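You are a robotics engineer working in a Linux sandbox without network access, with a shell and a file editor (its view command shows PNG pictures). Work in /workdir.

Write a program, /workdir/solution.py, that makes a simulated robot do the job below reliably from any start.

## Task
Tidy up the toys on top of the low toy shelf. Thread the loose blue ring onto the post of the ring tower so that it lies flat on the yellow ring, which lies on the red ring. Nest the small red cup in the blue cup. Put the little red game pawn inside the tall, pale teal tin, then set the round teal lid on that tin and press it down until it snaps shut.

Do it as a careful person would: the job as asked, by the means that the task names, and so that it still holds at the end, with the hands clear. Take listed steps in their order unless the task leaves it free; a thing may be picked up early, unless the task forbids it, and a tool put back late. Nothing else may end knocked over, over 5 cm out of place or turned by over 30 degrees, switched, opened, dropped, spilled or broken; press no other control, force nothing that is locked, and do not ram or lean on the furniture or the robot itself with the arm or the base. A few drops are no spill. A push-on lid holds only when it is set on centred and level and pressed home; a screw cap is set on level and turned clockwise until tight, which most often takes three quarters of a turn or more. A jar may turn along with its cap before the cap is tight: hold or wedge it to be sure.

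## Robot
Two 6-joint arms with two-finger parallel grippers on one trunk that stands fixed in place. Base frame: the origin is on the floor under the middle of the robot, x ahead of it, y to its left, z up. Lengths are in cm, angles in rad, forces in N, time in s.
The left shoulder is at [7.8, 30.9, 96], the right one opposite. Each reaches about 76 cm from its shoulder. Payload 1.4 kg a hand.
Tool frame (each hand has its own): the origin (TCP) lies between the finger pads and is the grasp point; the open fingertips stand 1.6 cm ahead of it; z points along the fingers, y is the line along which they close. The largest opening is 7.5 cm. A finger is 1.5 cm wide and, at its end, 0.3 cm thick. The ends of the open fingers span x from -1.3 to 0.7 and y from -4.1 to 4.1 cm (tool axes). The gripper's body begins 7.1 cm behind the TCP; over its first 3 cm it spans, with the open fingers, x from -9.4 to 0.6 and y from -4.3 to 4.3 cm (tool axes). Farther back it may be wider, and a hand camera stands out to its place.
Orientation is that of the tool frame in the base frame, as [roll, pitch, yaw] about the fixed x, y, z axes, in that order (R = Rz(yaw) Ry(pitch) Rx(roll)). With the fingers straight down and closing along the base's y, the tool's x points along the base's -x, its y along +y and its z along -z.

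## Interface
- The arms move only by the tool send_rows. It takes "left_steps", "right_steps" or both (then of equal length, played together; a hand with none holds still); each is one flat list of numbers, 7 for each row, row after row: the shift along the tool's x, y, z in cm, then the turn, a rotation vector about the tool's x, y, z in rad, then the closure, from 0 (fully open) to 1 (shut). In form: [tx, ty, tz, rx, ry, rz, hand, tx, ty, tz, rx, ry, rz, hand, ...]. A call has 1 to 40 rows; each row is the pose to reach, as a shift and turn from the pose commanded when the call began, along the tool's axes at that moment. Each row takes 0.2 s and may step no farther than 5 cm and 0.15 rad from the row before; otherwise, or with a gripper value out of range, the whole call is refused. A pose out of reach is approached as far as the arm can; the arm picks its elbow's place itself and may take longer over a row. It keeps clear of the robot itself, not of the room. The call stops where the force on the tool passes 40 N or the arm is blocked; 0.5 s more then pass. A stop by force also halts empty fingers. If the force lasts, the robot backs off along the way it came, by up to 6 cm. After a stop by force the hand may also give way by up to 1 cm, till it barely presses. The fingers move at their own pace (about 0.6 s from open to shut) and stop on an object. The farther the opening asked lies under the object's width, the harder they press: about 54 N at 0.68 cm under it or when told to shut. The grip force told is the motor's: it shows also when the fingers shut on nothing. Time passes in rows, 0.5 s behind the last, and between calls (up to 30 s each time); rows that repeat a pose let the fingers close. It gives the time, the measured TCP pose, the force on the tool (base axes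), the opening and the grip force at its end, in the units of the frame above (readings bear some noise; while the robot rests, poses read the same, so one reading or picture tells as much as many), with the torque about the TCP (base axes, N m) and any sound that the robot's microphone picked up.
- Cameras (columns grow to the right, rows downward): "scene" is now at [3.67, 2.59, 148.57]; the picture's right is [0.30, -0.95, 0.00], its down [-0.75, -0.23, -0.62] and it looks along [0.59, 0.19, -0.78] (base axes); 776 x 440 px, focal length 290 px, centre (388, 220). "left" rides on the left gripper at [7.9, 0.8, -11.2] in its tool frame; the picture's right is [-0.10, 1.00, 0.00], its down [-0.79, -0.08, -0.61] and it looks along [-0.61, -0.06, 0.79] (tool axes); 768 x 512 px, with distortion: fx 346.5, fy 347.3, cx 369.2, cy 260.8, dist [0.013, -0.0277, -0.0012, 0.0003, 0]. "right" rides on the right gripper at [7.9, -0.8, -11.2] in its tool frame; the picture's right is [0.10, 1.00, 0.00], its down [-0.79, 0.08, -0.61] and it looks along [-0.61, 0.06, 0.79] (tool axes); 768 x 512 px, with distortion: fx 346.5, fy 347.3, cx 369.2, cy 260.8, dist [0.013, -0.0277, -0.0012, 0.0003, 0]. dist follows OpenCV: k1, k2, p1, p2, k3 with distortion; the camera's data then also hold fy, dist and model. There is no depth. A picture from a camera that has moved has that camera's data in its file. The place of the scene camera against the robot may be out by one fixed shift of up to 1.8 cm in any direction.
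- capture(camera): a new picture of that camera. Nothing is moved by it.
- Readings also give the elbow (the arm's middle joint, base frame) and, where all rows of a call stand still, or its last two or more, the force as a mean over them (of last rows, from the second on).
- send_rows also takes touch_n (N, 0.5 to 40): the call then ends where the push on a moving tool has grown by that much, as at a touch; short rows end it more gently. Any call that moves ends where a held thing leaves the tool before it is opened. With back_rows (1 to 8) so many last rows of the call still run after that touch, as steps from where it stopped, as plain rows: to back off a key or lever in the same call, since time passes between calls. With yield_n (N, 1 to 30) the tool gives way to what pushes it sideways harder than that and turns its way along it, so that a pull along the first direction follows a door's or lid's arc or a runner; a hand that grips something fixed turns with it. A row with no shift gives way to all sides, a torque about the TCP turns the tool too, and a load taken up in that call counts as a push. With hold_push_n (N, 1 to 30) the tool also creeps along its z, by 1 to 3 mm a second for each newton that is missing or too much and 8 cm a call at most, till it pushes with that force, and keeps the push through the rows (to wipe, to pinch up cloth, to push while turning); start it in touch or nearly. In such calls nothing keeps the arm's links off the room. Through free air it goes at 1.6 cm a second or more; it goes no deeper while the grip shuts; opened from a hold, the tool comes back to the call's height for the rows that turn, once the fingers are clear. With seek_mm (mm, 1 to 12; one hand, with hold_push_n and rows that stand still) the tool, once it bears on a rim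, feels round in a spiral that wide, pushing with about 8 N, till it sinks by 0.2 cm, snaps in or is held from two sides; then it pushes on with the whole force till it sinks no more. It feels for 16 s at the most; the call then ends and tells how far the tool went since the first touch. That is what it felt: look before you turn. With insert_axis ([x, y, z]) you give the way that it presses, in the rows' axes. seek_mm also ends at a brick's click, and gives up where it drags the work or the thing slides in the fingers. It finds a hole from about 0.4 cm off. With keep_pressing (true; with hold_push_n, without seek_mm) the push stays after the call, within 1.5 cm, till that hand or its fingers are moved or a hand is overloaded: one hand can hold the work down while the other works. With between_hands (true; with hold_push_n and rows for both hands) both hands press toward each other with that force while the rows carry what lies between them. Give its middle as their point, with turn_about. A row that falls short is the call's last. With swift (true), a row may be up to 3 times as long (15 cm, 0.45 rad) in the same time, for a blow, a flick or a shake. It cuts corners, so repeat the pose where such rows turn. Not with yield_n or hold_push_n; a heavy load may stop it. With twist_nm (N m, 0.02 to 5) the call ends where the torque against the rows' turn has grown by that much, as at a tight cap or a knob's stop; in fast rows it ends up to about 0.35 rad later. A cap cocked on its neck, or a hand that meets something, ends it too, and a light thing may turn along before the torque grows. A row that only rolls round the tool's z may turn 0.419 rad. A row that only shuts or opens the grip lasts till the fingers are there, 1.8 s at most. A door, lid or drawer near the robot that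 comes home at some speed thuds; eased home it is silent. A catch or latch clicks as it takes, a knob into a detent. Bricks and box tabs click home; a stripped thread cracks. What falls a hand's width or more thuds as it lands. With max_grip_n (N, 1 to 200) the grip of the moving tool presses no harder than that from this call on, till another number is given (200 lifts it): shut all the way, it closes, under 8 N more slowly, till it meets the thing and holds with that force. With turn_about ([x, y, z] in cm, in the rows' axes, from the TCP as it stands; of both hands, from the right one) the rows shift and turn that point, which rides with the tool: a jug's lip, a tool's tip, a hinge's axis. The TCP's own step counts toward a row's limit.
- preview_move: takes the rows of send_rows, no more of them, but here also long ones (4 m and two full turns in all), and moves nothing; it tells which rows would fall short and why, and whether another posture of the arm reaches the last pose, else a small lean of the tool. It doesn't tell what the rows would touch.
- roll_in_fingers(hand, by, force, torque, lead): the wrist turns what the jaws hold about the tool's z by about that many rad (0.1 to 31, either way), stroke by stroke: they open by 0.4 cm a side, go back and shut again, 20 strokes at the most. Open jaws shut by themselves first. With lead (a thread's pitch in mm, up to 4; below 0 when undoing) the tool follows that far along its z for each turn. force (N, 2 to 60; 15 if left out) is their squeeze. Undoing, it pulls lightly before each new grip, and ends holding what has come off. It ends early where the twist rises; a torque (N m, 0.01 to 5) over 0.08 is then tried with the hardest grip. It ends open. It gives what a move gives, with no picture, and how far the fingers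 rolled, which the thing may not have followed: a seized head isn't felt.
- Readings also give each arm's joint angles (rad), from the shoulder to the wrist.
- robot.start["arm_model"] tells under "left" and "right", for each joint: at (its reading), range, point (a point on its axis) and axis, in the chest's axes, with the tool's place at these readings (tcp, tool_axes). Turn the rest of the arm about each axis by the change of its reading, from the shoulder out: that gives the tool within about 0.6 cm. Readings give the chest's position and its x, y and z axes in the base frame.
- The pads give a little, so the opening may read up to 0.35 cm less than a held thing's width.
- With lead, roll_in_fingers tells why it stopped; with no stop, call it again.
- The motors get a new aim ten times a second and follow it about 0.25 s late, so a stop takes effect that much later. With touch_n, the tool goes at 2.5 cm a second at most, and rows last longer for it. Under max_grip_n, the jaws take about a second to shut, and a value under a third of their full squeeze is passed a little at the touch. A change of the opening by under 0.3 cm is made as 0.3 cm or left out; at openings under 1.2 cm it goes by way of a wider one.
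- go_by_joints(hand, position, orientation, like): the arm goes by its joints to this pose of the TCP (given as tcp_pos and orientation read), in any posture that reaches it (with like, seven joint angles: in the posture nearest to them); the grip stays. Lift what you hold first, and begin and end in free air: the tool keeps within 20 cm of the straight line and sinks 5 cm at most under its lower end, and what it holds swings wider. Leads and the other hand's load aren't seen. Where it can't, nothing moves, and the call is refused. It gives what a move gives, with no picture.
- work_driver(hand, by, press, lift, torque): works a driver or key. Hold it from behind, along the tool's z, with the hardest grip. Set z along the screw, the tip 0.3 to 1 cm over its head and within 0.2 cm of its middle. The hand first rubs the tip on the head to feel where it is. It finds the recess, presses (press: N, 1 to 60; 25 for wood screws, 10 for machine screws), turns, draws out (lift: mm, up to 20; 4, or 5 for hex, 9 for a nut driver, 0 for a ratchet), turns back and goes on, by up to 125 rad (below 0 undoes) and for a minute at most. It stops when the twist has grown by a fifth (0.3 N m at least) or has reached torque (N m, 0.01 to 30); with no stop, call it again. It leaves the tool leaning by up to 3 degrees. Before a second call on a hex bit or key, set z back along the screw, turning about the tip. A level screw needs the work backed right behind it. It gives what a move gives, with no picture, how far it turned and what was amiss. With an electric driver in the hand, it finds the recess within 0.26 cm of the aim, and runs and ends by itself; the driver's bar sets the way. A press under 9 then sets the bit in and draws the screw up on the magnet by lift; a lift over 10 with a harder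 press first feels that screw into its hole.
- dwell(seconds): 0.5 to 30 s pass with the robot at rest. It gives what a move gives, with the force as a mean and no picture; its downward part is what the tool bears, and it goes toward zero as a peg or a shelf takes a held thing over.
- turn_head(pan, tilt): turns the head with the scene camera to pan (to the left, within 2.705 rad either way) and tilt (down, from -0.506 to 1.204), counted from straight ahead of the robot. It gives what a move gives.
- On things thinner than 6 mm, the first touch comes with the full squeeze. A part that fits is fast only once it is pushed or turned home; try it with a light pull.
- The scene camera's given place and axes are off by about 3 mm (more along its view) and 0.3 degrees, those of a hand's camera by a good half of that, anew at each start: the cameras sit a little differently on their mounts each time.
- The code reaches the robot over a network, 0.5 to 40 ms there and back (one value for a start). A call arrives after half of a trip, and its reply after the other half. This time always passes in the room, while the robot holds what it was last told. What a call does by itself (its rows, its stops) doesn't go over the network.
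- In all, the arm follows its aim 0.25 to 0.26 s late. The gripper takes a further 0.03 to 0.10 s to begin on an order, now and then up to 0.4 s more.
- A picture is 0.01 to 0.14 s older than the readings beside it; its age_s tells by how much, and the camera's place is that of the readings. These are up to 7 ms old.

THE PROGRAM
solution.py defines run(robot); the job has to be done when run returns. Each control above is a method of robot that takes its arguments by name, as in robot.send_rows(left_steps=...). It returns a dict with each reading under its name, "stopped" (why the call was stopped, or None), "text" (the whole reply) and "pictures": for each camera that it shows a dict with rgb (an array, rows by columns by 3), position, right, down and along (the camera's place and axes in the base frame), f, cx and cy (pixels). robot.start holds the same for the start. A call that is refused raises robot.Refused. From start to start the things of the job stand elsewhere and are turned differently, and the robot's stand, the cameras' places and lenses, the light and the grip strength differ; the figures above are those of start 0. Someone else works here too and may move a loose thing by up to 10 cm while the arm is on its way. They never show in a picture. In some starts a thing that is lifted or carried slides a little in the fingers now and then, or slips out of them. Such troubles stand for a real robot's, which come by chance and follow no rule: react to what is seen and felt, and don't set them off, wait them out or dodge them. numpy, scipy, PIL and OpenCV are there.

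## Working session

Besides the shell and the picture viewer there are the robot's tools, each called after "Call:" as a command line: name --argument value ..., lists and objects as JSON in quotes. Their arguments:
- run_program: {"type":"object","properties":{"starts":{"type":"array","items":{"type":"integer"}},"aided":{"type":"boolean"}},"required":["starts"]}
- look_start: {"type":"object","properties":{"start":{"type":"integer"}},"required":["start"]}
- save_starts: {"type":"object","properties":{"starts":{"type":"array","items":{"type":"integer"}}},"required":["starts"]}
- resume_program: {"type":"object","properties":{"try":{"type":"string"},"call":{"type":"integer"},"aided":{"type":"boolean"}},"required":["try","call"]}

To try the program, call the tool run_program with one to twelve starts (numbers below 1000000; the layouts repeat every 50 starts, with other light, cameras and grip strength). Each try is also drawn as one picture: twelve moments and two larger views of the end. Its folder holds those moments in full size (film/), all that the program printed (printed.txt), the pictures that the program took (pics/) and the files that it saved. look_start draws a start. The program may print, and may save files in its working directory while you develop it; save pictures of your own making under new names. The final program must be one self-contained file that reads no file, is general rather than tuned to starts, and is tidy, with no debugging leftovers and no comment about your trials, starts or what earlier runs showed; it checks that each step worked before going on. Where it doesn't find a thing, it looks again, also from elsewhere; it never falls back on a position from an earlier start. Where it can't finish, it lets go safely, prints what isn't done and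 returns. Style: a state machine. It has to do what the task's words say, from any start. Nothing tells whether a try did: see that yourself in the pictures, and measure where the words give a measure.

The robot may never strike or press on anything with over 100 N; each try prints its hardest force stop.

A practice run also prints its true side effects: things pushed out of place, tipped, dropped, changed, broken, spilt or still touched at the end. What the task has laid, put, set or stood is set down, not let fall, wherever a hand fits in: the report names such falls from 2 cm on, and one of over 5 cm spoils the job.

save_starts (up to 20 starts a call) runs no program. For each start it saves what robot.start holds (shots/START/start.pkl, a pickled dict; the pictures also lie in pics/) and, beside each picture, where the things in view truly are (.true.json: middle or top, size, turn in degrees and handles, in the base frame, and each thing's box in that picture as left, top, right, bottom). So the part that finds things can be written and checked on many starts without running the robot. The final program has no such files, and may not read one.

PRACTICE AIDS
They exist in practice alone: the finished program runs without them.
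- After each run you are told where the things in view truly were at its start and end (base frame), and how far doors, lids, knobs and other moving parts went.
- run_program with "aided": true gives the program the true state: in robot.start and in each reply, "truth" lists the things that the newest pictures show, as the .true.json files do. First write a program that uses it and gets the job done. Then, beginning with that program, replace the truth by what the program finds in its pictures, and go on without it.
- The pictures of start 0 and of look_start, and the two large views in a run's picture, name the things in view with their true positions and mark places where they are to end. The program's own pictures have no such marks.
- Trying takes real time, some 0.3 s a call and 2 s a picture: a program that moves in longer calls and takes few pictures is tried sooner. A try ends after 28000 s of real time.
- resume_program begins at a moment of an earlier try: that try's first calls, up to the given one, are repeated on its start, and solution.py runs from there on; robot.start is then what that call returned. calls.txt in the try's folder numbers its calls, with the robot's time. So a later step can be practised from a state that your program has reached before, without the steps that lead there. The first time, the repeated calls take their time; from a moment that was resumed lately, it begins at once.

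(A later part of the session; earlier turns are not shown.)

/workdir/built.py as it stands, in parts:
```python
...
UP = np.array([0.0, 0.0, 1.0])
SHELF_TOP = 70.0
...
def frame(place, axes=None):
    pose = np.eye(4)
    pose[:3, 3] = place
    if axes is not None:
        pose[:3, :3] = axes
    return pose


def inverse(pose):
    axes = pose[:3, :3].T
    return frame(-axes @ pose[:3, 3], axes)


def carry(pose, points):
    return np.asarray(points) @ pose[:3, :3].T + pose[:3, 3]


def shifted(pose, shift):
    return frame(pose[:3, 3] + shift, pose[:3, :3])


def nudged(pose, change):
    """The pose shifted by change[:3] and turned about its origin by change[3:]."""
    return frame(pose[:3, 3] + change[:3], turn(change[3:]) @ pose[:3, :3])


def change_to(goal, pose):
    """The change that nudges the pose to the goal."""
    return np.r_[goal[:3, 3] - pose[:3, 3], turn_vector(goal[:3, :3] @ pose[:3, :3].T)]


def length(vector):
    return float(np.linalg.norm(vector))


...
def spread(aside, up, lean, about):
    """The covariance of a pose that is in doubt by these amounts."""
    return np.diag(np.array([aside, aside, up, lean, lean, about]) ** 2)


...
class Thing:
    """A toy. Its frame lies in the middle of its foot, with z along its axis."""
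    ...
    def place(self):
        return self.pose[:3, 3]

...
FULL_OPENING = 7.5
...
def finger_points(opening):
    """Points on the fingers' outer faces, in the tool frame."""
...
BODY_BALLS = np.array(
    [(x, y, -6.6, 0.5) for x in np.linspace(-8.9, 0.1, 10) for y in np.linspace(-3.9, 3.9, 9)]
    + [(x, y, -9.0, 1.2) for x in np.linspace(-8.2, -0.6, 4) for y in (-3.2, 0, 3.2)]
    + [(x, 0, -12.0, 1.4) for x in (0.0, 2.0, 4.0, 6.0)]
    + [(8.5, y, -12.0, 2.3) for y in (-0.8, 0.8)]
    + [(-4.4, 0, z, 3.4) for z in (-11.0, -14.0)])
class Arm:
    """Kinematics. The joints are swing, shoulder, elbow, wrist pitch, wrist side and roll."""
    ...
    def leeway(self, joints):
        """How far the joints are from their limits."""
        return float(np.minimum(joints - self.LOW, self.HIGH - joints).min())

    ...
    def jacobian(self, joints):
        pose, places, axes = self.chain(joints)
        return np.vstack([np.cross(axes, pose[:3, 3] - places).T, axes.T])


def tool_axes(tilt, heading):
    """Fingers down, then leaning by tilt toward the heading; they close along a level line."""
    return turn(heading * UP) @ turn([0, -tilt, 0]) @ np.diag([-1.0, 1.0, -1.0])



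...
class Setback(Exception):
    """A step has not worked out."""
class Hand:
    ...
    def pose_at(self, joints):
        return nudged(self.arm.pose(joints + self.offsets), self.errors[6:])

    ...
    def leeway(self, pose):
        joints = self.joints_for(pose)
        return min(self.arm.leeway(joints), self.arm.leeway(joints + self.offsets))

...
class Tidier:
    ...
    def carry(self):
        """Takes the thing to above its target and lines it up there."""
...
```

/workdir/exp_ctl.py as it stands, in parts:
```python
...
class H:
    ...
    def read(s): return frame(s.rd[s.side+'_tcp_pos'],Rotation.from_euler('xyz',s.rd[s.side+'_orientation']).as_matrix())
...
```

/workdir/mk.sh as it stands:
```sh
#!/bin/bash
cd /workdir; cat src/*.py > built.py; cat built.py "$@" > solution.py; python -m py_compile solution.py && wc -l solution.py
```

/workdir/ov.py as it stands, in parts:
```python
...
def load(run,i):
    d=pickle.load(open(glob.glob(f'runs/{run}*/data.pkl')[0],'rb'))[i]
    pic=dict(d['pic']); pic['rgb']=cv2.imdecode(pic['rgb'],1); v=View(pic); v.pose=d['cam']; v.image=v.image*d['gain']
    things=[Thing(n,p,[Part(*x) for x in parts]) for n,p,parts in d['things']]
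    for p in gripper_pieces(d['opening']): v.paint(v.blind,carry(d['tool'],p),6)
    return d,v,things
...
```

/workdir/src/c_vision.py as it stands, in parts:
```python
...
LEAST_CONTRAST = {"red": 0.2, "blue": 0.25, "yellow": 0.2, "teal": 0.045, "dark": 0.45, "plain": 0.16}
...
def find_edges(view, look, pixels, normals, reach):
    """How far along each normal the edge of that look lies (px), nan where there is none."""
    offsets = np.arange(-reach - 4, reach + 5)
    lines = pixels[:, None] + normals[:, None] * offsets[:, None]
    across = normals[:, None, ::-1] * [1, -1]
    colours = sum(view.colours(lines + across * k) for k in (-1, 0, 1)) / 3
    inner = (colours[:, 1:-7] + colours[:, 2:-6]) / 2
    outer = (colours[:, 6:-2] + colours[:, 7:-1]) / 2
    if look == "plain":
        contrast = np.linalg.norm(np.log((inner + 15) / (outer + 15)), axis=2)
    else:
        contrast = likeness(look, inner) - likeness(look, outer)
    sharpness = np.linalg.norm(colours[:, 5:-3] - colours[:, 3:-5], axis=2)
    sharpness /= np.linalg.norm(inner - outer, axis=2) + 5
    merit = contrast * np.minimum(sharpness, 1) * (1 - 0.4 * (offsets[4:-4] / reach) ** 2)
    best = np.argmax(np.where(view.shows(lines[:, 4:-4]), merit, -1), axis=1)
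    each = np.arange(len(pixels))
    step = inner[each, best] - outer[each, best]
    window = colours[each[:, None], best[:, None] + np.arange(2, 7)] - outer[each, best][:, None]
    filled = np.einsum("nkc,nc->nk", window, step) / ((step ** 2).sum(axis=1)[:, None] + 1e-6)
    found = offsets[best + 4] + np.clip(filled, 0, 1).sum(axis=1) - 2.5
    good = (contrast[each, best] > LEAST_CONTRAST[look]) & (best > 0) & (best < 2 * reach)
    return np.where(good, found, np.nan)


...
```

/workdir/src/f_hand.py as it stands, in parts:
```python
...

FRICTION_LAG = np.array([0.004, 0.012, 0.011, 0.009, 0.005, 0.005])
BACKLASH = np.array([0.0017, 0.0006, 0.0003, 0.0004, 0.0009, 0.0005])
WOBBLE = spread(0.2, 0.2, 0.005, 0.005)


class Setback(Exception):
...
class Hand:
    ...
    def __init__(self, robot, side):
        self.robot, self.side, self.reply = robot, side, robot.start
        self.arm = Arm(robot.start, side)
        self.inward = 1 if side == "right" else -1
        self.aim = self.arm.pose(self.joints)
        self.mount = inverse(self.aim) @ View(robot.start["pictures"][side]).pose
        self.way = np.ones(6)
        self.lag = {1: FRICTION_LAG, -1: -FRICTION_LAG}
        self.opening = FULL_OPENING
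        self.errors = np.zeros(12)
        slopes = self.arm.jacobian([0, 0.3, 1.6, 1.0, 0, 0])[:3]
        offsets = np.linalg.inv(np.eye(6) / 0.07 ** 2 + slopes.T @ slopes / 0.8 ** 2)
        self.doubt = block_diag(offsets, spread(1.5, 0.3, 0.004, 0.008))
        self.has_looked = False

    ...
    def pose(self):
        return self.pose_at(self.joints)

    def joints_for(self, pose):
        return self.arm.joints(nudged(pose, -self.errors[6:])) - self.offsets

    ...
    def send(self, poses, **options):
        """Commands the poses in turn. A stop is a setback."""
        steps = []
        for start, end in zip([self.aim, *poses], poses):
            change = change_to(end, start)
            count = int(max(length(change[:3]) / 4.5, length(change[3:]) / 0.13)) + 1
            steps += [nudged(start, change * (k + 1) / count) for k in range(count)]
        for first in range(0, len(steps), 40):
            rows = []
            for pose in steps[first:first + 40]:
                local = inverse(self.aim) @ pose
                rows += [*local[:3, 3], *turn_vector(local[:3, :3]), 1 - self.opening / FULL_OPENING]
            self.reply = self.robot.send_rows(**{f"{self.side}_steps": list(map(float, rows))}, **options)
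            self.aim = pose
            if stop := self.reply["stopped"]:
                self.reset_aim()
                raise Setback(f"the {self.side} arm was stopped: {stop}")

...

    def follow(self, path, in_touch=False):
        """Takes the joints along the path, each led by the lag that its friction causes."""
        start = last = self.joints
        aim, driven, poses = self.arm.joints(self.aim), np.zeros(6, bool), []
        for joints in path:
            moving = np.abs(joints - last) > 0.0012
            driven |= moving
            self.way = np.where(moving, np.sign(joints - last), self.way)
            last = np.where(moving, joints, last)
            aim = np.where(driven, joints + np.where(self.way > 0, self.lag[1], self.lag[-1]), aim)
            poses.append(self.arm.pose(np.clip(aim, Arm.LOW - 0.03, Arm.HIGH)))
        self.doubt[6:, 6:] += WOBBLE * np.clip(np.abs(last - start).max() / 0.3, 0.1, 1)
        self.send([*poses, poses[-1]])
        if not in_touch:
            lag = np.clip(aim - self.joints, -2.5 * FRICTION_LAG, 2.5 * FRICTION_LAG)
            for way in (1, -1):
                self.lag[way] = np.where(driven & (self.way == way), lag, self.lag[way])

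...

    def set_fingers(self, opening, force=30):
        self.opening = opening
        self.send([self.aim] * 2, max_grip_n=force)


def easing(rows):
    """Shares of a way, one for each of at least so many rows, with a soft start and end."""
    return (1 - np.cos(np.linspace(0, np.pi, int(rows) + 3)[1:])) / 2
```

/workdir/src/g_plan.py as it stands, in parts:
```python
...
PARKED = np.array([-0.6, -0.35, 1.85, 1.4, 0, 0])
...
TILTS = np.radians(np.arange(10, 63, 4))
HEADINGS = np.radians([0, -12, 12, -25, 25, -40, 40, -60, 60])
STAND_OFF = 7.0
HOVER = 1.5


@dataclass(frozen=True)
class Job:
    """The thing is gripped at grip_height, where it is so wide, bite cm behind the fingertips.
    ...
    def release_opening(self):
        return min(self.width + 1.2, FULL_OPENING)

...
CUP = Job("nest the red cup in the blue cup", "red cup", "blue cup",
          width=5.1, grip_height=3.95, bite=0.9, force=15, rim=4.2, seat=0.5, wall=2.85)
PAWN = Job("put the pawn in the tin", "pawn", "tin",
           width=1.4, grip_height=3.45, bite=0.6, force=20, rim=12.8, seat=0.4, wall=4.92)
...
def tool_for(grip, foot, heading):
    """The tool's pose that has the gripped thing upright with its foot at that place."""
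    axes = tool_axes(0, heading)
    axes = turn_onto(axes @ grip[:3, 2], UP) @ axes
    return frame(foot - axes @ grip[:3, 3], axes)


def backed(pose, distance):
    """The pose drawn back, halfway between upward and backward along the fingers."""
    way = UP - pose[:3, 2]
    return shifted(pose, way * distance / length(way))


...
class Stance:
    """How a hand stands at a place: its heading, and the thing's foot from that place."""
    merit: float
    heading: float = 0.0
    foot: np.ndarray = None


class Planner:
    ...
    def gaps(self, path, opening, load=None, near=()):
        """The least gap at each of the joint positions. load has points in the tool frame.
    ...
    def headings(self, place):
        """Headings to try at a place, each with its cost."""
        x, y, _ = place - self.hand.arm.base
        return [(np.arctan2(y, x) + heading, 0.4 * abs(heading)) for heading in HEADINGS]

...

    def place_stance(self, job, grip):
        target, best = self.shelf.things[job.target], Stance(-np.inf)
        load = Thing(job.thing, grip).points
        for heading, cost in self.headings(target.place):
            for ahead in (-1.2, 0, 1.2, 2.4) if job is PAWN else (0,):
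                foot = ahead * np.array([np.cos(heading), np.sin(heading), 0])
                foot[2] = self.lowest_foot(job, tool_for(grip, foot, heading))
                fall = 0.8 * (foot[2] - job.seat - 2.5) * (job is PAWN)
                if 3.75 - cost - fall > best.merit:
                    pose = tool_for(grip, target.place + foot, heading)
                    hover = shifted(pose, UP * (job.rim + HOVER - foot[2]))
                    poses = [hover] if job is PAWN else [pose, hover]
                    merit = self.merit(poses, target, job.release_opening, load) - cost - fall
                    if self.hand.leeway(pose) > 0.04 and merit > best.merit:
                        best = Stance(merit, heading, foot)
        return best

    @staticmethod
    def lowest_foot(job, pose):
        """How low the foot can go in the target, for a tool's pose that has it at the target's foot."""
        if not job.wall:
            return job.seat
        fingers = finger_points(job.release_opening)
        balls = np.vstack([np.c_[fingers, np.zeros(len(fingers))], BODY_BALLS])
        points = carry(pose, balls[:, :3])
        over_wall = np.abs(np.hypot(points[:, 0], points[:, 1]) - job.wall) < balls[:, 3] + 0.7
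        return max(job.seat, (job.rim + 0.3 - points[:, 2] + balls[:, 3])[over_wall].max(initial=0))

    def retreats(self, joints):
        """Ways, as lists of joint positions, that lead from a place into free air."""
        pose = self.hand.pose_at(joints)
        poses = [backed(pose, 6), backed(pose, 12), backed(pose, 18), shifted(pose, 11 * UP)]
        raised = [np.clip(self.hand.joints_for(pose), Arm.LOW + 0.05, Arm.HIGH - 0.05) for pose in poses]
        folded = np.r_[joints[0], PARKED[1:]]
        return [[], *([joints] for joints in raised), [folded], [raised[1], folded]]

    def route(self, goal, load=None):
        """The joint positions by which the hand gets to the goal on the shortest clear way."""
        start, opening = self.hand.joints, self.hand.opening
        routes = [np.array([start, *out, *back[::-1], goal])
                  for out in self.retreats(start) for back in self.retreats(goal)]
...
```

```bash
cd /workdir; cat > an12.py <<'E'
import pickle,numpy as np,sys
np.set_printoptions(precision=1,suppress=True,linewidth=200)
for r in sys.argv[1:]:
    log=pickle.load(open(f'runs/{r}/log.pkl','rb'))
    for qi in sorted({l[0] for l in log}):
        for mode in dict.fromkeys(l[1] for l in log):
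            L=[l for l in log if l[0]==qi and l[1]==mode]
            lag=np.array([(l[2]-l[4])*1000 for l in L]); miss=np.array([l[5][:3]@(l[4]-l[2])*10 for l in L])
            print(r[-7:],qi,'%-8s'%mode,'lag',lag.mean(0),'sd',lag.std(0),'miss',miss.mean(0),'sd',miss.std(0))
E
python an12.py 012_start3 012_start17
```

```text
_start3 0 up1      lag [-0.7 17.9 -7.5  0.4  1.5  1. ] sd [1.7 5.3 7.4 5.9 2.3 2. ] miss [-0.8 -0.2  7.1] sd [1.  0.6 1.2]
_start3 0 up3      lag [-0.8 17.5 -7.2 -1.8  1.8  0.5] sd [0.8 3.7 6.2 2.3 1.6 1.9] miss [-1.1 -0.4  6.8] sd [1.1 0.8 1.7]
_start3 0 kick1    lag [-7.2 12.3  5.5  1.8 -0.8 -6. ] sd [ 1.7  5.4 14.1  9.3  2.   1.7] miss [0.3 5.1 9. ] sd [1.8 1.  2.8]
_start3 0 kick2    lag [-3.  17.3 -2.2 11.1 -5.6 -3.3] sd [2.  6.1 8.1 6.5 3.6 2. ] miss [ 1.3  3.7 10. ] sd [0.6 1.  2.6]
_start3 0 kickbig  lag [-2.6 13.1  7.1  7.5 -5.6 -1.8] sd [ 1.9 10.1 11.8  6.2  1.4  1.8] miss [ 2.6  4.  10.7] sd [1.7 0.6 3.5]
_start3 0 eased    lag [-2.9 15.2  1.4 -8.  -1.9 -4.4] sd [1.9 4.1 6.1 3.  2.4 2.5] miss [-1.4  1.7  7.9] sd [1.  0.7 0.5]
_start3 0 small1   lag [-7.9 20.4 -8.  10.1  0.8 -5.5] sd [1.8 3.2 8.1 5.7 1.5 1.1] miss [-0.8  4.8  9.5] sd [1.  0.9 2.7]
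_start3 1 up1      lag [-1.5 13.  -0.  -1.5  2.5 -0.6] sd [2.2 3.2 8.4 6.1 3.5 2.7] miss [0.6 0.4 5.2] sd [1.8 1.2 2.4]
_start3 1 up3      lag [ -2.   11.5   6.2 -10.6  -0.3   1.1] sd [1.6 3.1 1.8 2.3 2.2 2.6] miss [0.3 1.  5.8] sd [0.4 0.6 1.1]
_start3 1 kick1    lag [-5.4 17.2  7.1  0.6 -3.1 -5.4] sd [ 3.7  4.5 11.8  8.3  2.4  3. ] miss [2.7 4.  9.6] sd [2.1 1.9 1.9]
_start3 1 kick2    lag [-4.9 12.7  7.4  4.5 -4.  -5.6] sd [1.4 1.5 6.8 5.5 3.6 2.4] miss [3.3 4.2 8.2] sd [1.3 0.8 1.6]
_start3 1 kickbig  lag [-2.2 14.5  3.5  5.1 -5.5 -3.5] sd [3.2 4.6 7.2 5.6 3.  3.2] miss [2.6 2.9 7.8] sd [1.1 1.4 1.5]
_start3 1 eased    lag [ -0.8  13.4   7.2 -12.4  -3.7   0.7] sd [2.  3.9 5.6 4.1 3.2 2.2] miss [0.4 1.1 6.8] sd [1.  0.5 0.8]
_start3 1 small1   lag [-4.7 11.3 12.   0.1 -3.5 -5.6] sd [1.9 4.5 3.6 4.3 2.4 2. ] miss [3.7 4.2 8.7] sd [1.  1.2 1.9]
start17 0 up1      lag [ 1.4 15.6  0.5 -3.1 -4.4  2.4] sd [2.7 4.6 5.8 4.5 2.5 2.8] miss [ 0.4 -0.   8.4] sd [1.2 1.1 2.2]
start17 0 up3      lag [ 0.9 16.7 -3.8 -6.2 -4.2  1.6] sd [1.7 2.  7.5 3.9 1.6 1.1] miss [-1.2 -0.5  7. ] sd [1.2 1.  2.5]
start17 0 kick1    lag [-4.5 15.3  4.2  7.6 -2.1 -3.1] sd [ 1.8  4.9 12.2  6.5  2.   2.3] miss [ 1.8  4.2 10.8] sd [2.2 0.6 4.2]
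start17 0 kick2    lag [-2.  13.3  4.2  4.  -5.2 -3.1] sd [1.5 2.4 7.6 6.8 1.4 1.8] miss [1.4 3.1 9.4] sd [1.1 0.7 2.4]
start17 0 kickbig  lag [-3.2 13.8  6.4  3.3 -4.1 -0.8] sd [1.5 1.4 6.4 2.2 2.4 1.5] miss [ 1.6  3.6 10.3] sd [1.2 0.6 1.7]
start17 0 eased    lag [-1.3 18.  -8.3 -1.1 -3.9  0.6] sd [1.3 1.6 4.  2.2 1.8 2.1] miss [-1.8  0.7  6.7] sd [0.9 0.6 1.9]
start17 0 small1   lag [-2.2 18.7 -2.1  6.9 -4.1 -2.8] sd [2.7 4.2 6.3 4.7 2.1 2.3] miss [ 0.9  2.7 10.3] sd [0.9 1.2 1.8]
start17 1 up1      lag [ -2.9  14.8   8.  -11.5   5.5  -4.8] sd [3.3 2.3 4.9 2.2 2.6 2.9] miss [1.  0.9 7.6] sd [1.4 1.1 1.3]
start17 1 up3      lag [ -1.8  12.3   7.6 -11.8   1.9  -1.4] sd [2.2 2.1 2.5 1.9 2.4 4.2] miss [0.7 0.8 6.4] sd [0.9 0.8 1.4]
start17 1 kick1    lag [-1.8 15.5 10.7  0.7 -4.9 -1.8] sd [3.2 3.9 5.4 3.8 3.2 2.5] miss [ 4.1  3.  10.1] sd [1.3 1.3 1. ]
start17 1 kick2    lag [-5.8 14.7  6.2  2.2 -1.2 -6.2] sd [1.8 3.5 4.1 4.3 3.4 1.9] miss [2.6 3.9 8.4] sd [1.6 0.8 1.3]
start17 1 kickbig  lag [-7.  15.8  6.8  2.6 -2.9 -5.8] sd [1.6 2.8 2.2 5.1 2.6 2.4] miss [2.6 4.8 9.1] sd [1.1 0.5 0.8]
start17 1 eased    lag [ -1.8  12.7   8.4 -11.5  -1.9  -3.4] sd [0.8 1.3 3.1 2.5 1.5 1.4] miss [0.8 1.5 7. ] sd [0.5 0.4 0.6]
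start17 1 small1   lag [-3.9 15.6  5.2  3.8 -3.3 -4.2] sd [3.  1.7 4.  3.  2.1 3.7] miss [2.8 3.4 8.6] sd [0.9 1.3 1.1]
```

```bash
cd /workdir; cp -r src src_v1; python - <<'E'
import re
p='src/f_hand.py'; s=open(p).read()
s=s.replace('''FRICTION_LAG = np.array([0.004, 0.012, 0.011, 0.009, 0.005, 0.005])
''','''STIFFNESS = np.array([8000, 8000, 8000, 2000, 1000, 1000])  # N cm / rad
FRICTION_LAG = np.array([0.003, 0.015, 0.007, 0.009, 0.003, 0.003])
''')
s=s.replace('''        self.lag = {1: FRICTION_LAG, -1: -FRICTION_LAG}
''','''        self.trim = np.zeros(3)
        self.sounds = ""
''')
s=s.replace('''            self.aim = pose
            if stop''','''            self.aim = pose
            self.sounds += str(self.reply.get("heard") or "")
            if stop''')
a=s.index('    def follow(self'); b=s.index('    def set_fingers')
s=s[:a]+'''    def follow(self, path):
        """Takes the joints along the path, each led by the lag that its friction causes."""
        start, lead, poses = self.joints, np.zeros(6), []
        for last, joints in zip([start, *path], path):
            lead = np.clip(lead + joints - last, -FRICTION_LAG, FRICTION_LAG)
            poses.append(self.arm.pose(np.clip(joints + lead, Arm.LOW - 0.03, Arm.HIGH)))
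        self.way = np.where(np.abs(lead) > 0.002, np.sign(lead), self.way)
        self.doubt[6:, 6:] += WOBBLE * np.clip(np.abs(path[-1] - start).max() / 0.3, 0.1, 1)
        self.send([*poses, poses[-1]])

    def swing_to(self, joints, pace=2.5):
        """Goes by the joints, easing in and out, at about pace cm a row."""
        start, self.trim = self.joints, np.zeros(3)
        poses = [self.arm.pose(between) for between in np.linspace(start, joints, 9)]
        changes = np.array([change_to(*pair) for pair in zip(poses, poses[1:])])
        extent = np.linalg.norm(changes * [1, 1, 1, 28, 28, 28], axis=1).sum()
        self.follow([start + (joints - start) * share for share in easing(extent / pace)])

    def slide_to(self, pose, pace=0.8):
        """Goes along a straight line, easing in and out, at about pace cm a row."""
        start = self.pose
        change = change_to(shifted(pose, self.trim), start)
        extent = length(change * [1, 1, 1, 15, 15, 15])
        self.follow([np.clip(self.joints_for(nudged(start, change * share)), Arm.LOW, Arm.HIGH)
                     for share in easing(extent / pace)])

    def approach(self, pose, way_back):
        """Comes to the pose with a run-up, since the joints stick and jump in short moves.

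        What friction leaves of the way is much the same each time, and is made up for in the next.
        """
        if change_to(self.pose, pose)[:3] @ way_back < 0.6 * RUN_UP:
            self.slide_to(shifted(pose, RUN_UP * way_back))
        self.slide_to(pose)
        self.trim = np.clip(self.trim + 0.6 * change_to(pose, self.pose)[:3], -0.5, 0.5)

    def push_down(self, force):
        """Aims each joint so far past its place that the tool pushes straight down."""
        aim = self.joints - self.arm.jacobian(self.joints)[2] * force / STIFFNESS
        start = self.arm.joints(self.aim)
        self.send([self.arm.pose(start + (aim - start) * share) for share in (0.25, 0.5, 0.75, 1, 1, 1)])

'''+s[b:]
s=s.replace('''WOBBLE = spread(0.2, 0.2, 0.005, 0.005)
''','''WOBBLE = spread(0.2, 0.2, 0.005, 0.005)
RUN_UP = 2.8
''')
open(p,'w').write(s)

p='src/c_vision.py'; s=open(p).read()
s=s.replace('''    good = (contrast[each, best] > LEAST_CONTRAST[look]) & (best > 0) & (best < 2 * reach)
''','''    least = LEAST_CONTRAST[look] * (1 if reach > 4 else 0.6)
    good = (contrast[each, best] > least) & (best > 0) & (best < 2 * reach)
''')
open(p,'w').write(s)
E
./mk.sh; cat t_find.py; cat t_plan.py; cat dev.py
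```

```text
1290 solution.py
from dev import *
import time
np.set_printoptions(precision=1,suppress=True,linewidth=200)
for s in (0,1,3,5,10,12,13,14,22,29,35,38):
    log=pickle.load(open(f'runs/007_start{s}/log.pkl','rb')); v=View(log[0]['pic']); T=shot_truth(s); [T.update({k:x for k,x in truth_things(e['truth']).items() if k not in T}) for e in log]
    pl=[t for e in log for t in e['truth'] if 'plant' in t['name']][0]['centre']
    t0=time.time(); sh=Shelf(v); sh.balance(v,'scene'); sh.find_plant(v)
    o=[]
    for n in TOYS:
        c=[(sc,length(t.place-T[n])<2.5) for sc,t in sh.candidates(v,n)]
        o.append('%s %.2f/%.2f'%(n,max([a for a,b in c if b],default=0),max([a for a,b in c if not b],default=0)))
    t0=time.time(); sh.search(v,TOYS)
    print(s,' | '.join(o),'t=%.1f'%(time.time()-t0)); print('    plant',(sh.things['plant'].place-pl)[:2] if 'plant' in sh.things else None,[ (sh.things[n].place-T[n])[:2].round(1).tolist() if n in sh.things else None for n in TOYS])
from dev import *
import time,sys
np.set_printoptions(precision=1,suppress=True,linewidth=200)
class RB: pass
def world(s):
    T=shot_truth(s); rb=RB(); rb.start=shot(s); hands=[Hand(rb,k) for k in('left','right')]
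    sh=Shelf.__new__(Shelf); sh.shapes=dict(SHAPES); sh.things={n:Thing(n,frame(p)) for n,p in T.items()}
    pl=[t['centre'] for c in('scene','left','right') for t in json.load(open(f'shots/{s}/pics/000_{c}.true.json'))['things'] if 'plant' in t['name']]
    sh.back=pl[0][0]+19.7 if pl else 75
    if pl: sh.things['plant']=Thing('plant',frame([pl[0][0]+3,pl[0][1]+1,70]))
    return sh,hands
if __name__=='__main__':
  for s in range(40):
    sh,hands=world(s); o=[]; t0=time.time()
    for job in JOBS:
        if job.thing not in sh.things or job.target not in sh.things: o.append('-'); continue
        try: p=plan_job(sh,hands,job)
        except Setback: o.append('NONE'); continue
        pl=Planner(sh,p.hand); st=pl.place_stance(job,p.grip); th=sh.things[job.thing]
        a=tool_for(p.grip,th.place,p.heading); b=tool_for(p.grip,sh.things[job.target].place+st.foot,st.heading)
        g=pl.gaps([p.hand.joints_for(a)],job.opening,near=[job.thing])[0]
        o.append('%s %2.0f m%.1f g%.1f l%.2f/%.2f'%(p.hand.side[0],np.degrees(np.arccos(-a[2,2])),p.merit,g,p.hand.leeway(a),p.hand.leeway(b))+(' f%.1f'%(st.foot[2]-job.seat) if job.wall else ''))
        sh.things.pop(job.thing)
    print(s,' | '.join(o),'%.1fs'%(time.time()-t0),flush=True)
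import glob,json,pickle,sys
src=''.join(open(f).read() for f in sorted(glob.glob('/workdir/src/*.py')))
open('/workdir/built.py','w').write(src)
from built import *
from mont import mont
np.set_printoptions(precision=2,suppress=True,linewidth=170)
NAMES={('tower ring',6.4):'ring',('tower ring',7.8):'tower',('stacking cup',5.2):'red cup',('stacking cup',6.0):'blue cup',('game pawn',2.6):'pawn',('tea caddy',10.0):'tin',('tea caddy lid',10.4):'lid'}
def truth_things(lst):
    T={}
    for t in lst:
        n=NAMES.get((t['name'],t['size'][0]))
        if n and 'centre' in t: T[n]=np.array([*t['centre'][:2],70. if n=='tower' else t['foot_top_z'][0]])
    return T
def shot_truth(s):
    T={}
    for c in ('scene','left','right'): T.update(truth_things(json.load(open(f'/workdir/shots/{s}/pics/000_{c}.true.json'))['things']))
    return T
def shot(s): return pickle.load(open(f'/workdir/shots/{s}/start.pkl','rb'))
def rdpose(rd,k): return frame(rd[k+'_tcp_pos'],Rotation.from_euler('xyz',rd[k+'_orientation']).as_matrix())
def draw(view,things,scale=2,reach=3):
    im=cv2.resize(np.clip(view.image[...,::-1],0,255).astype(np.uint8),None,fx=scale,fy=scale,interpolation=cv2.INTER_CUBIC)
    P=lambda p:tuple(np.round((p+0.5)*scale-0.5).astype(int).tolist())
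    cs,_=cv2.findContours(cv2.resize(view.blind,None,fx=scale,fy=scale),cv2.RETR_LIST,cv2.CHAIN_APPROX_SIMPLE); cv2.drawContours(im,cs,-1,(255,0,255),1)
    for t in things:
        pts,nor,off=measure(view,t,things,reach)[:3]
        for p,o in zip(view.project(pts),off):
            cv2.circle(im,P(p),1,(0,0,255) if not np.isfinite(o) else (0,255,0) if abs(o)<1 else (0,255,255),-1)
    return im
```

```bash
cd /workdir; python - <<'E'
p='src/g_plan.py'; s=open(p).read()
s=s.replace('''STAND_OFF = 7.0
HOVER = 1.5
''','''TRAVEL_HEIGHT = SHELF_TOP + 16
STAND_OFF = 7.0
HOVER = 1.0
''')
s=s.replace("return min(self.width + 1.2, FULL_OPENING)","return min(self.width + 1.0, FULL_OPENING)")
s=s.replace("rim=4.2, seat=0.5, wall=2.85","rim=4.2, seat=0.9, wall=2.85")
s=s.replace('''def backed(pose, distance):
    """The pose drawn back, halfway between upward and backward along the fingers."""
    way = UP - pose[:3, 2]
    return shifted(pose, way * distance / length(way))
''','''def way_back(pose):
    """The direction halfway between upward and backward along the fingers."""
    way = UP - pose[:3, 2]
    return way / length(way)


def backed(pose, distance):
    return shifted(pose, distance * way_back(pose))


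def loose_holds(load):
    """Frames under a load that need not stay upright, one for each way to hold it over a place."""
    for tilt in TILTS:
        axes = tool_axes(tilt, 0)
        points = load @ axes.T
        foot = np.r_[points[:, :2].mean(axis=0), points[:, 2].min()]
        for ahead in (-0.8, 0, 0.8, 1.6):
            yield frame((foot - [ahead, 0, 0]) @ axes, axes.T)
''')
s=s.replace('''    """How a hand stands at a place: its heading, and the thing's foot from that place."""
    merit: float
    heading: float = 0.0
    foot: np.ndarray = None
''','''    """How a hand stands at a place: its heading, the frame that it sets there, and how high."""
    merit: float
    heading: float = 0.0
    hold: np.ndarray = None
    height: float = 0.0
''')
a=s.index('    def place_stance'); b=s.index('@dataclass\nclass Plan:')
s=s[:a]+'''    def place_stance(self, job, grip):
        target, best = self.shelf.things[job.target], Stance(-np.inf)
        load = Thing(job.thing, grip).points
        holds = [(self.lowest_foot(job, hold), hold) for hold in (loose_holds(load) if job is PAWN else [grip])]
        for height, hold in sorted(holds, key=lambda pair: pair[0]):
            fall = max(height - job.seat - 2.5, 0)
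            for heading, cost in self.headings(target.place):
                if 3.75 - cost - fall > best.merit:
                    pose = tool_for(hold, target.place + UP * height, heading)
                    hover = shifted(pose, UP * (job.rim + HOVER - height))
                    if self.hand.leeway(pose) > 0.04:
                        poses = [hover] if job is PAWN else [pose, hover]
                        merit = self.merit(poses, target, job.release_opening, load) - cost - fall
                        best = max(best, Stance(merit, heading, hold, height), key=lambda stance: stance.merit)
        return best

    @staticmethod
    def lowest_foot(job, hold):
        """How low the held frame can go in the target before the gripper comes near its wall."""
        if not job.wall:
            return job.seat
        fingers = finger_points(job.release_opening)
        balls = np.vstack([np.c_[fingers, np.zeros(len(fingers))], BODY_BALLS])
        points = carry(inverse(hold), balls[:, :3])
        over_wall = np.abs(np.hypot(points[:, 0], points[:, 1]) - job.wall) < balls[:, 3] + 0.5
        return max(job.seat, (job.rim + 0.3 - points[:, 2] + balls[:, 3])[over_wall].max(initial=0))

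    def retreats(self, joints, load):
        """Ways, as lists of joint positions, that lead from a place to above the tall toys."""
        pose = self.hand.pose_at(joints)
        rise = TRAVEL_HEIGHT - carry(pose, finger_points(0) if load is None else load)[:, 2].min()
        ways = [UP - back * pose[:3, 2] for back in (0, 1, 3)]
        raised = [np.clip(self.hand.joints_for(shifted(pose, way * max(rise, 4) / way[2])),
                          Arm.LOW + 0.05, Arm.HIGH - 0.05) for way in ways]
        folded = np.r_[joints[0], PARKED[1:]]
        return [[]] * int(rise < 1.5) + [[stop] for stop in raised] + [[raised[1], folded], [folded]]

    def route(self, goal, load=None):
        """The joint positions by which the hand gets to the goal on the shortest clear way."""
        start, opening = self.hand.joints, self.hand.opening
        routes = [np.array([start, *out, *back[::-1], goal])
                  for out in self.retreats(start, load) for back in self.retreats(goal, load)]
        ends = self.gaps([start, goal], opening, load)
        shortfalls = []
        routes.sort(key=lambda route: np.linalg.norm(np.diff(route, axis=0), axis=1).sum() + 0.1 * len(route))
        for route in routes:
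            path = np.vstack([np.linspace(a, b, int(length(b - a) / 0.06) + 2) for a, b in zip(route, route[1:])])
            from_ends = np.linalg.norm(path[:, None] - [start, goal], axis=2)
            wanted = np.minimum((ends - 0.2 + 6 * from_ends).min(axis=1), 2.5)
            shortfalls.append((wanted - self.gaps(path, opening, load)).max())
            if shortfalls[-1] < 0:
                break
        if min(shortfalls) > 1.5:
            raise Setback(f"the {self.hand.side} hand has no clear way")
        return routes[np.argmin(shortfalls)][1:]


'''+s[b:]
open(p,'w').write(s)
p='t_plan.py'; s=open(p).read()
s=s.replace("b=tool_for(p.grip,sh.things[job.target].place+st.foot,st.heading)","b=tool_for(st.hold,sh.things[job.target].place+UP*st.height,st.heading)").replace("(' f%.1f'%(st.foot[2]-job.seat)","(' t%2.0f f%.1f'%(np.degrees(np.arccos(-b[2,2])),st.height-job.seat)")
open(p,'w').write(s)
E
timeout 550 python t_plan.py | cut -d'|' -f3,4 | head -40
```

```text
 r 30 m3.6 g6.3 l1.23/0.45 t46 f5.8 | - 0.8s
 r 22 m4.4 g2.8 l1.16/0.71 t42 f5.5 | r 38 m6.5 g5.0 l1.12/0.56 1.6s
 r 38 m5.5 g6.1 l0.59/0.66 t34 f4.2 | - 0.9s
 r 30 m5.0 g3.8 l0.89/0.61 t38 f4.9 | - 1.2s
 r 22 m6.1 g4.8 l1.18/0.63 t30 f3.9 | - 1.1s
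 r 30 m5.0 g6.3 l1.03/0.58 t38 f4.9 | - 1.0s
 r 26 m4.4 g2.0 l1.16/0.59 t42 f5.5 | - 1.1s
 r 22 m5.7 g6.3 l0.98/0.56 t30 f3.9 | r 30 m7.4 g4.8 l1.13/0.55 0.9s
 r 38 m5.5 g5.2 l0.41/0.63 t34 f4.2 | r 30 m7.4 g5.4 l1.22/0.45 0.9s
 r 30 m4.0 g6.3 l0.74/0.58 t46 f5.8 | - 1.2s
 r 22 m3.5 g6.3 l1.03/0.50 t50 f6.4 | - 1.4s
 r 22 m5.7 g6.3 l0.79/0.56 t30 f3.9 | r 30 m7.4 g4.9 l1.16/0.55 1.0s
 l 30 m4.1 g6.3 l0.86/0.59 t46 f5.8 | - 1.2s
 r 22 m6.1 g6.3 l0.70/1.05 t30 f3.9 | r 26 m7.4 g5.8 l1.20/0.87 1.0s
 r 30 m4.1 g4.3 l1.23/0.54 t46 f5.8 | - 0.7s
 r 22 m5.8 g2.2 l1.17/0.94 t30 f3.9 | r 26 m7.4 g3.9 l1.19/0.78 1.4s
 r 30 m6.1 g2.5 l0.89/0.65 t18 f3.8 | r 22 m7.5 g5.8 l1.24/0.70 0.8s
 l 30 m4.1 g6.3 l0.75/0.56 t46 f5.8 | - 1.0s
 r 22 m6.1 g4.5 l1.01/0.82 t30 f3.9 | r 22 m7.5 g3.6 l0.89/0.43 0.9s
 r 26 m3.2 g6.3 l1.06/0.49 t54 f6.8 | - 1.3s
 r 22 m5.5 g5.9 l0.84/0.87 t30 f3.9 | r 30 m7.4 g2.5 l1.14/0.87 1.3s
 r 22 m6.1 g2.0 l1.00/0.70 t30 f3.9 | r 26 m7.4 g5.1 l1.17/0.50 0.9s
 r 22 m6.1 g6.3 l1.15/0.66 t30 f3.9 | r 26 m7.4 g4.1 l1.24/0.45 0.9s
 r 26 m3.2 g6.3 l1.07/0.50 t50 f6.7 | - 1.2s
 r 34 m4.8 g2.3 l1.24/0.70 t38 f4.9 | - 1.1s
 r 22 m3.5 g2.1 l0.93/0.62 t50 f6.4 | - 1.3s
 r 22 m6.1 g6.3 l0.77/0.67 t30 f3.9 | r 26 m7.4 g3.1 l1.14/0.46 1.0s
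 r 22 m6.1 g6.3 l0.78/0.66 t30 f3.9 | r 26 m7.4 g3.1 l1.13/0.45 1.0s
 r 30 m5.0 g4.7 l1.16/0.60 t38 f4.9 | r 34 m7.3 g4.0 l1.17/0.40 1.1s
 r 30 m4.0 g6.3 l1.20/0.51 t46 f5.8 | - 0.7s
 r 18 m6.3 g3.6 l0.98/0.67 t22 f3.6 | r 22 m7.4 g2.4 l1.24/0.58 0.9s
 r 30 m4.9 g6.3 l1.08/0.55 t38 f4.9 | - 0.8s
 r 22 m6.0 g3.8 l1.16/0.61 t30 f3.9 | - 0.7s
 r 30 m4.1 g6.3 l0.89/0.55 t46 f5.8 | r 46 m7.1 g2.9 l1.10/0.57 1.2s
 r 18 m4.3 g6.3 l1.24/0.63 t42 f5.5 | r 38 m6.1 g3.3 l1.06/0.46 1.2s
 r 22 m3.5 g6.3 l1.23/0.60 t50 f6.4 | - 0.7s
 r 22 m5.5 g6.3 l0.65/0.93 t30 f3.9 | r 30 m7.4 g3.5 l1.17/0.93 1.4s
 r 30 m4.1 g6.3 l0.78/0.60 t46 f5.8 | - 1.1s
 r 22 m6.1 g4.6 l1.04/0.77 t30 f3.9 | r 26 m7.4 g5.3 l1.13/0.58 0.9s
 r 22 m3.5 g6.3 l1.25/0.52 t50 f6.4 | - 1.1s
```

```bash
cd /workdir; python t_find.py | grep -v plant
```

```text
0 tower 22.49/0.00 | tin 34.06/0.00 | lid 15.89/0.00 | blue cup 13.71/6.67 | ring 31.00/0.00 | red cup 10.91/0.00 | pawn 23.82/0.00 t=0.3
1 tower 27.87/0.00 | tin 20.74/0.00 | lid 17.24/3.89 | blue cup 13.93/13.50 | ring 28.61/0.00 | red cup 7.40/0.00 | pawn 20.85/0.00 t=0.3
3 tower 36.77/0.00 | tin 46.78/0.00 | lid 19.11/4.22 | blue cup 18.70/6.57 | ring 34.22/0.00 | red cup 10.73/0.00 | pawn 20.10/0.00 t=0.3
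5 tower 26.37/0.00 | tin 40.80/0.00 | lid 9.99/0.78 | blue cup 13.35/6.38 | ring 26.97/0.00 | red cup 10.22/0.00 | pawn 23.06/0.00 t=0.3
10 tower 23.34/0.00 | tin 14.05/0.00 | lid 15.04/0.00 | blue cup 15.34/7.71 | ring 28.06/0.00 | red cup 12.08/0.00 | pawn 15.35/0.00 t=0.3
12 tower 21.35/0.00 | tin 32.20/0.00 | lid 14.05/0.00 | blue cup 10.83/8.19 | ring 30.18/0.00 | red cup 12.23/0.00 | pawn 22.69/0.00 t=0.3
13 tower 34.24/0.00 | tin 34.07/0.00 | lid 14.90/0.00 | blue cup 17.15/7.01 | ring 31.49/0.00 | red cup 8.97/0.00 | pawn 21.39/0.00 t=0.3
14 tower 27.13/0.00 | tin 15.43/0.00 | lid 13.54/3.41 | blue cup 14.38/7.51 | ring 32.74/0.00 | red cup 11.04/0.00 | pawn 25.80/0.00 t=0.3
22 tower 30.44/0.00 | tin 23.26/0.00 | lid 19.44/6.71 | blue cup 14.54/12.90 | ring 32.52/0.00 | red cup 10.57/0.00 | pawn 19.76/0.00 t=0.3
29 tower 24.04/0.00 | tin 22.30/0.00 | lid 12.34/0.00 | blue cup 14.19/7.71 | ring 28.79/0.00 | red cup 7.85/0.00 | pawn 25.81/0.00 t=0.3
35 tower 25.80/0.00 | tin 29.94/0.00 | lid 17.45/0.00 | blue cup 13.93/6.66 | ring 29.28/0.00 | red cup 11.87/0.00 | pawn 22.81/0.00 t=0.3
38 tower 29.22/0.00 | tin 38.09/0.00 | lid 17.28/0.00 | blue cup 13.66/12.24 | ring 28.77/0.00 | red cup 10.48/0.00 | pawn 18.34/0.00 t=0.3
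```

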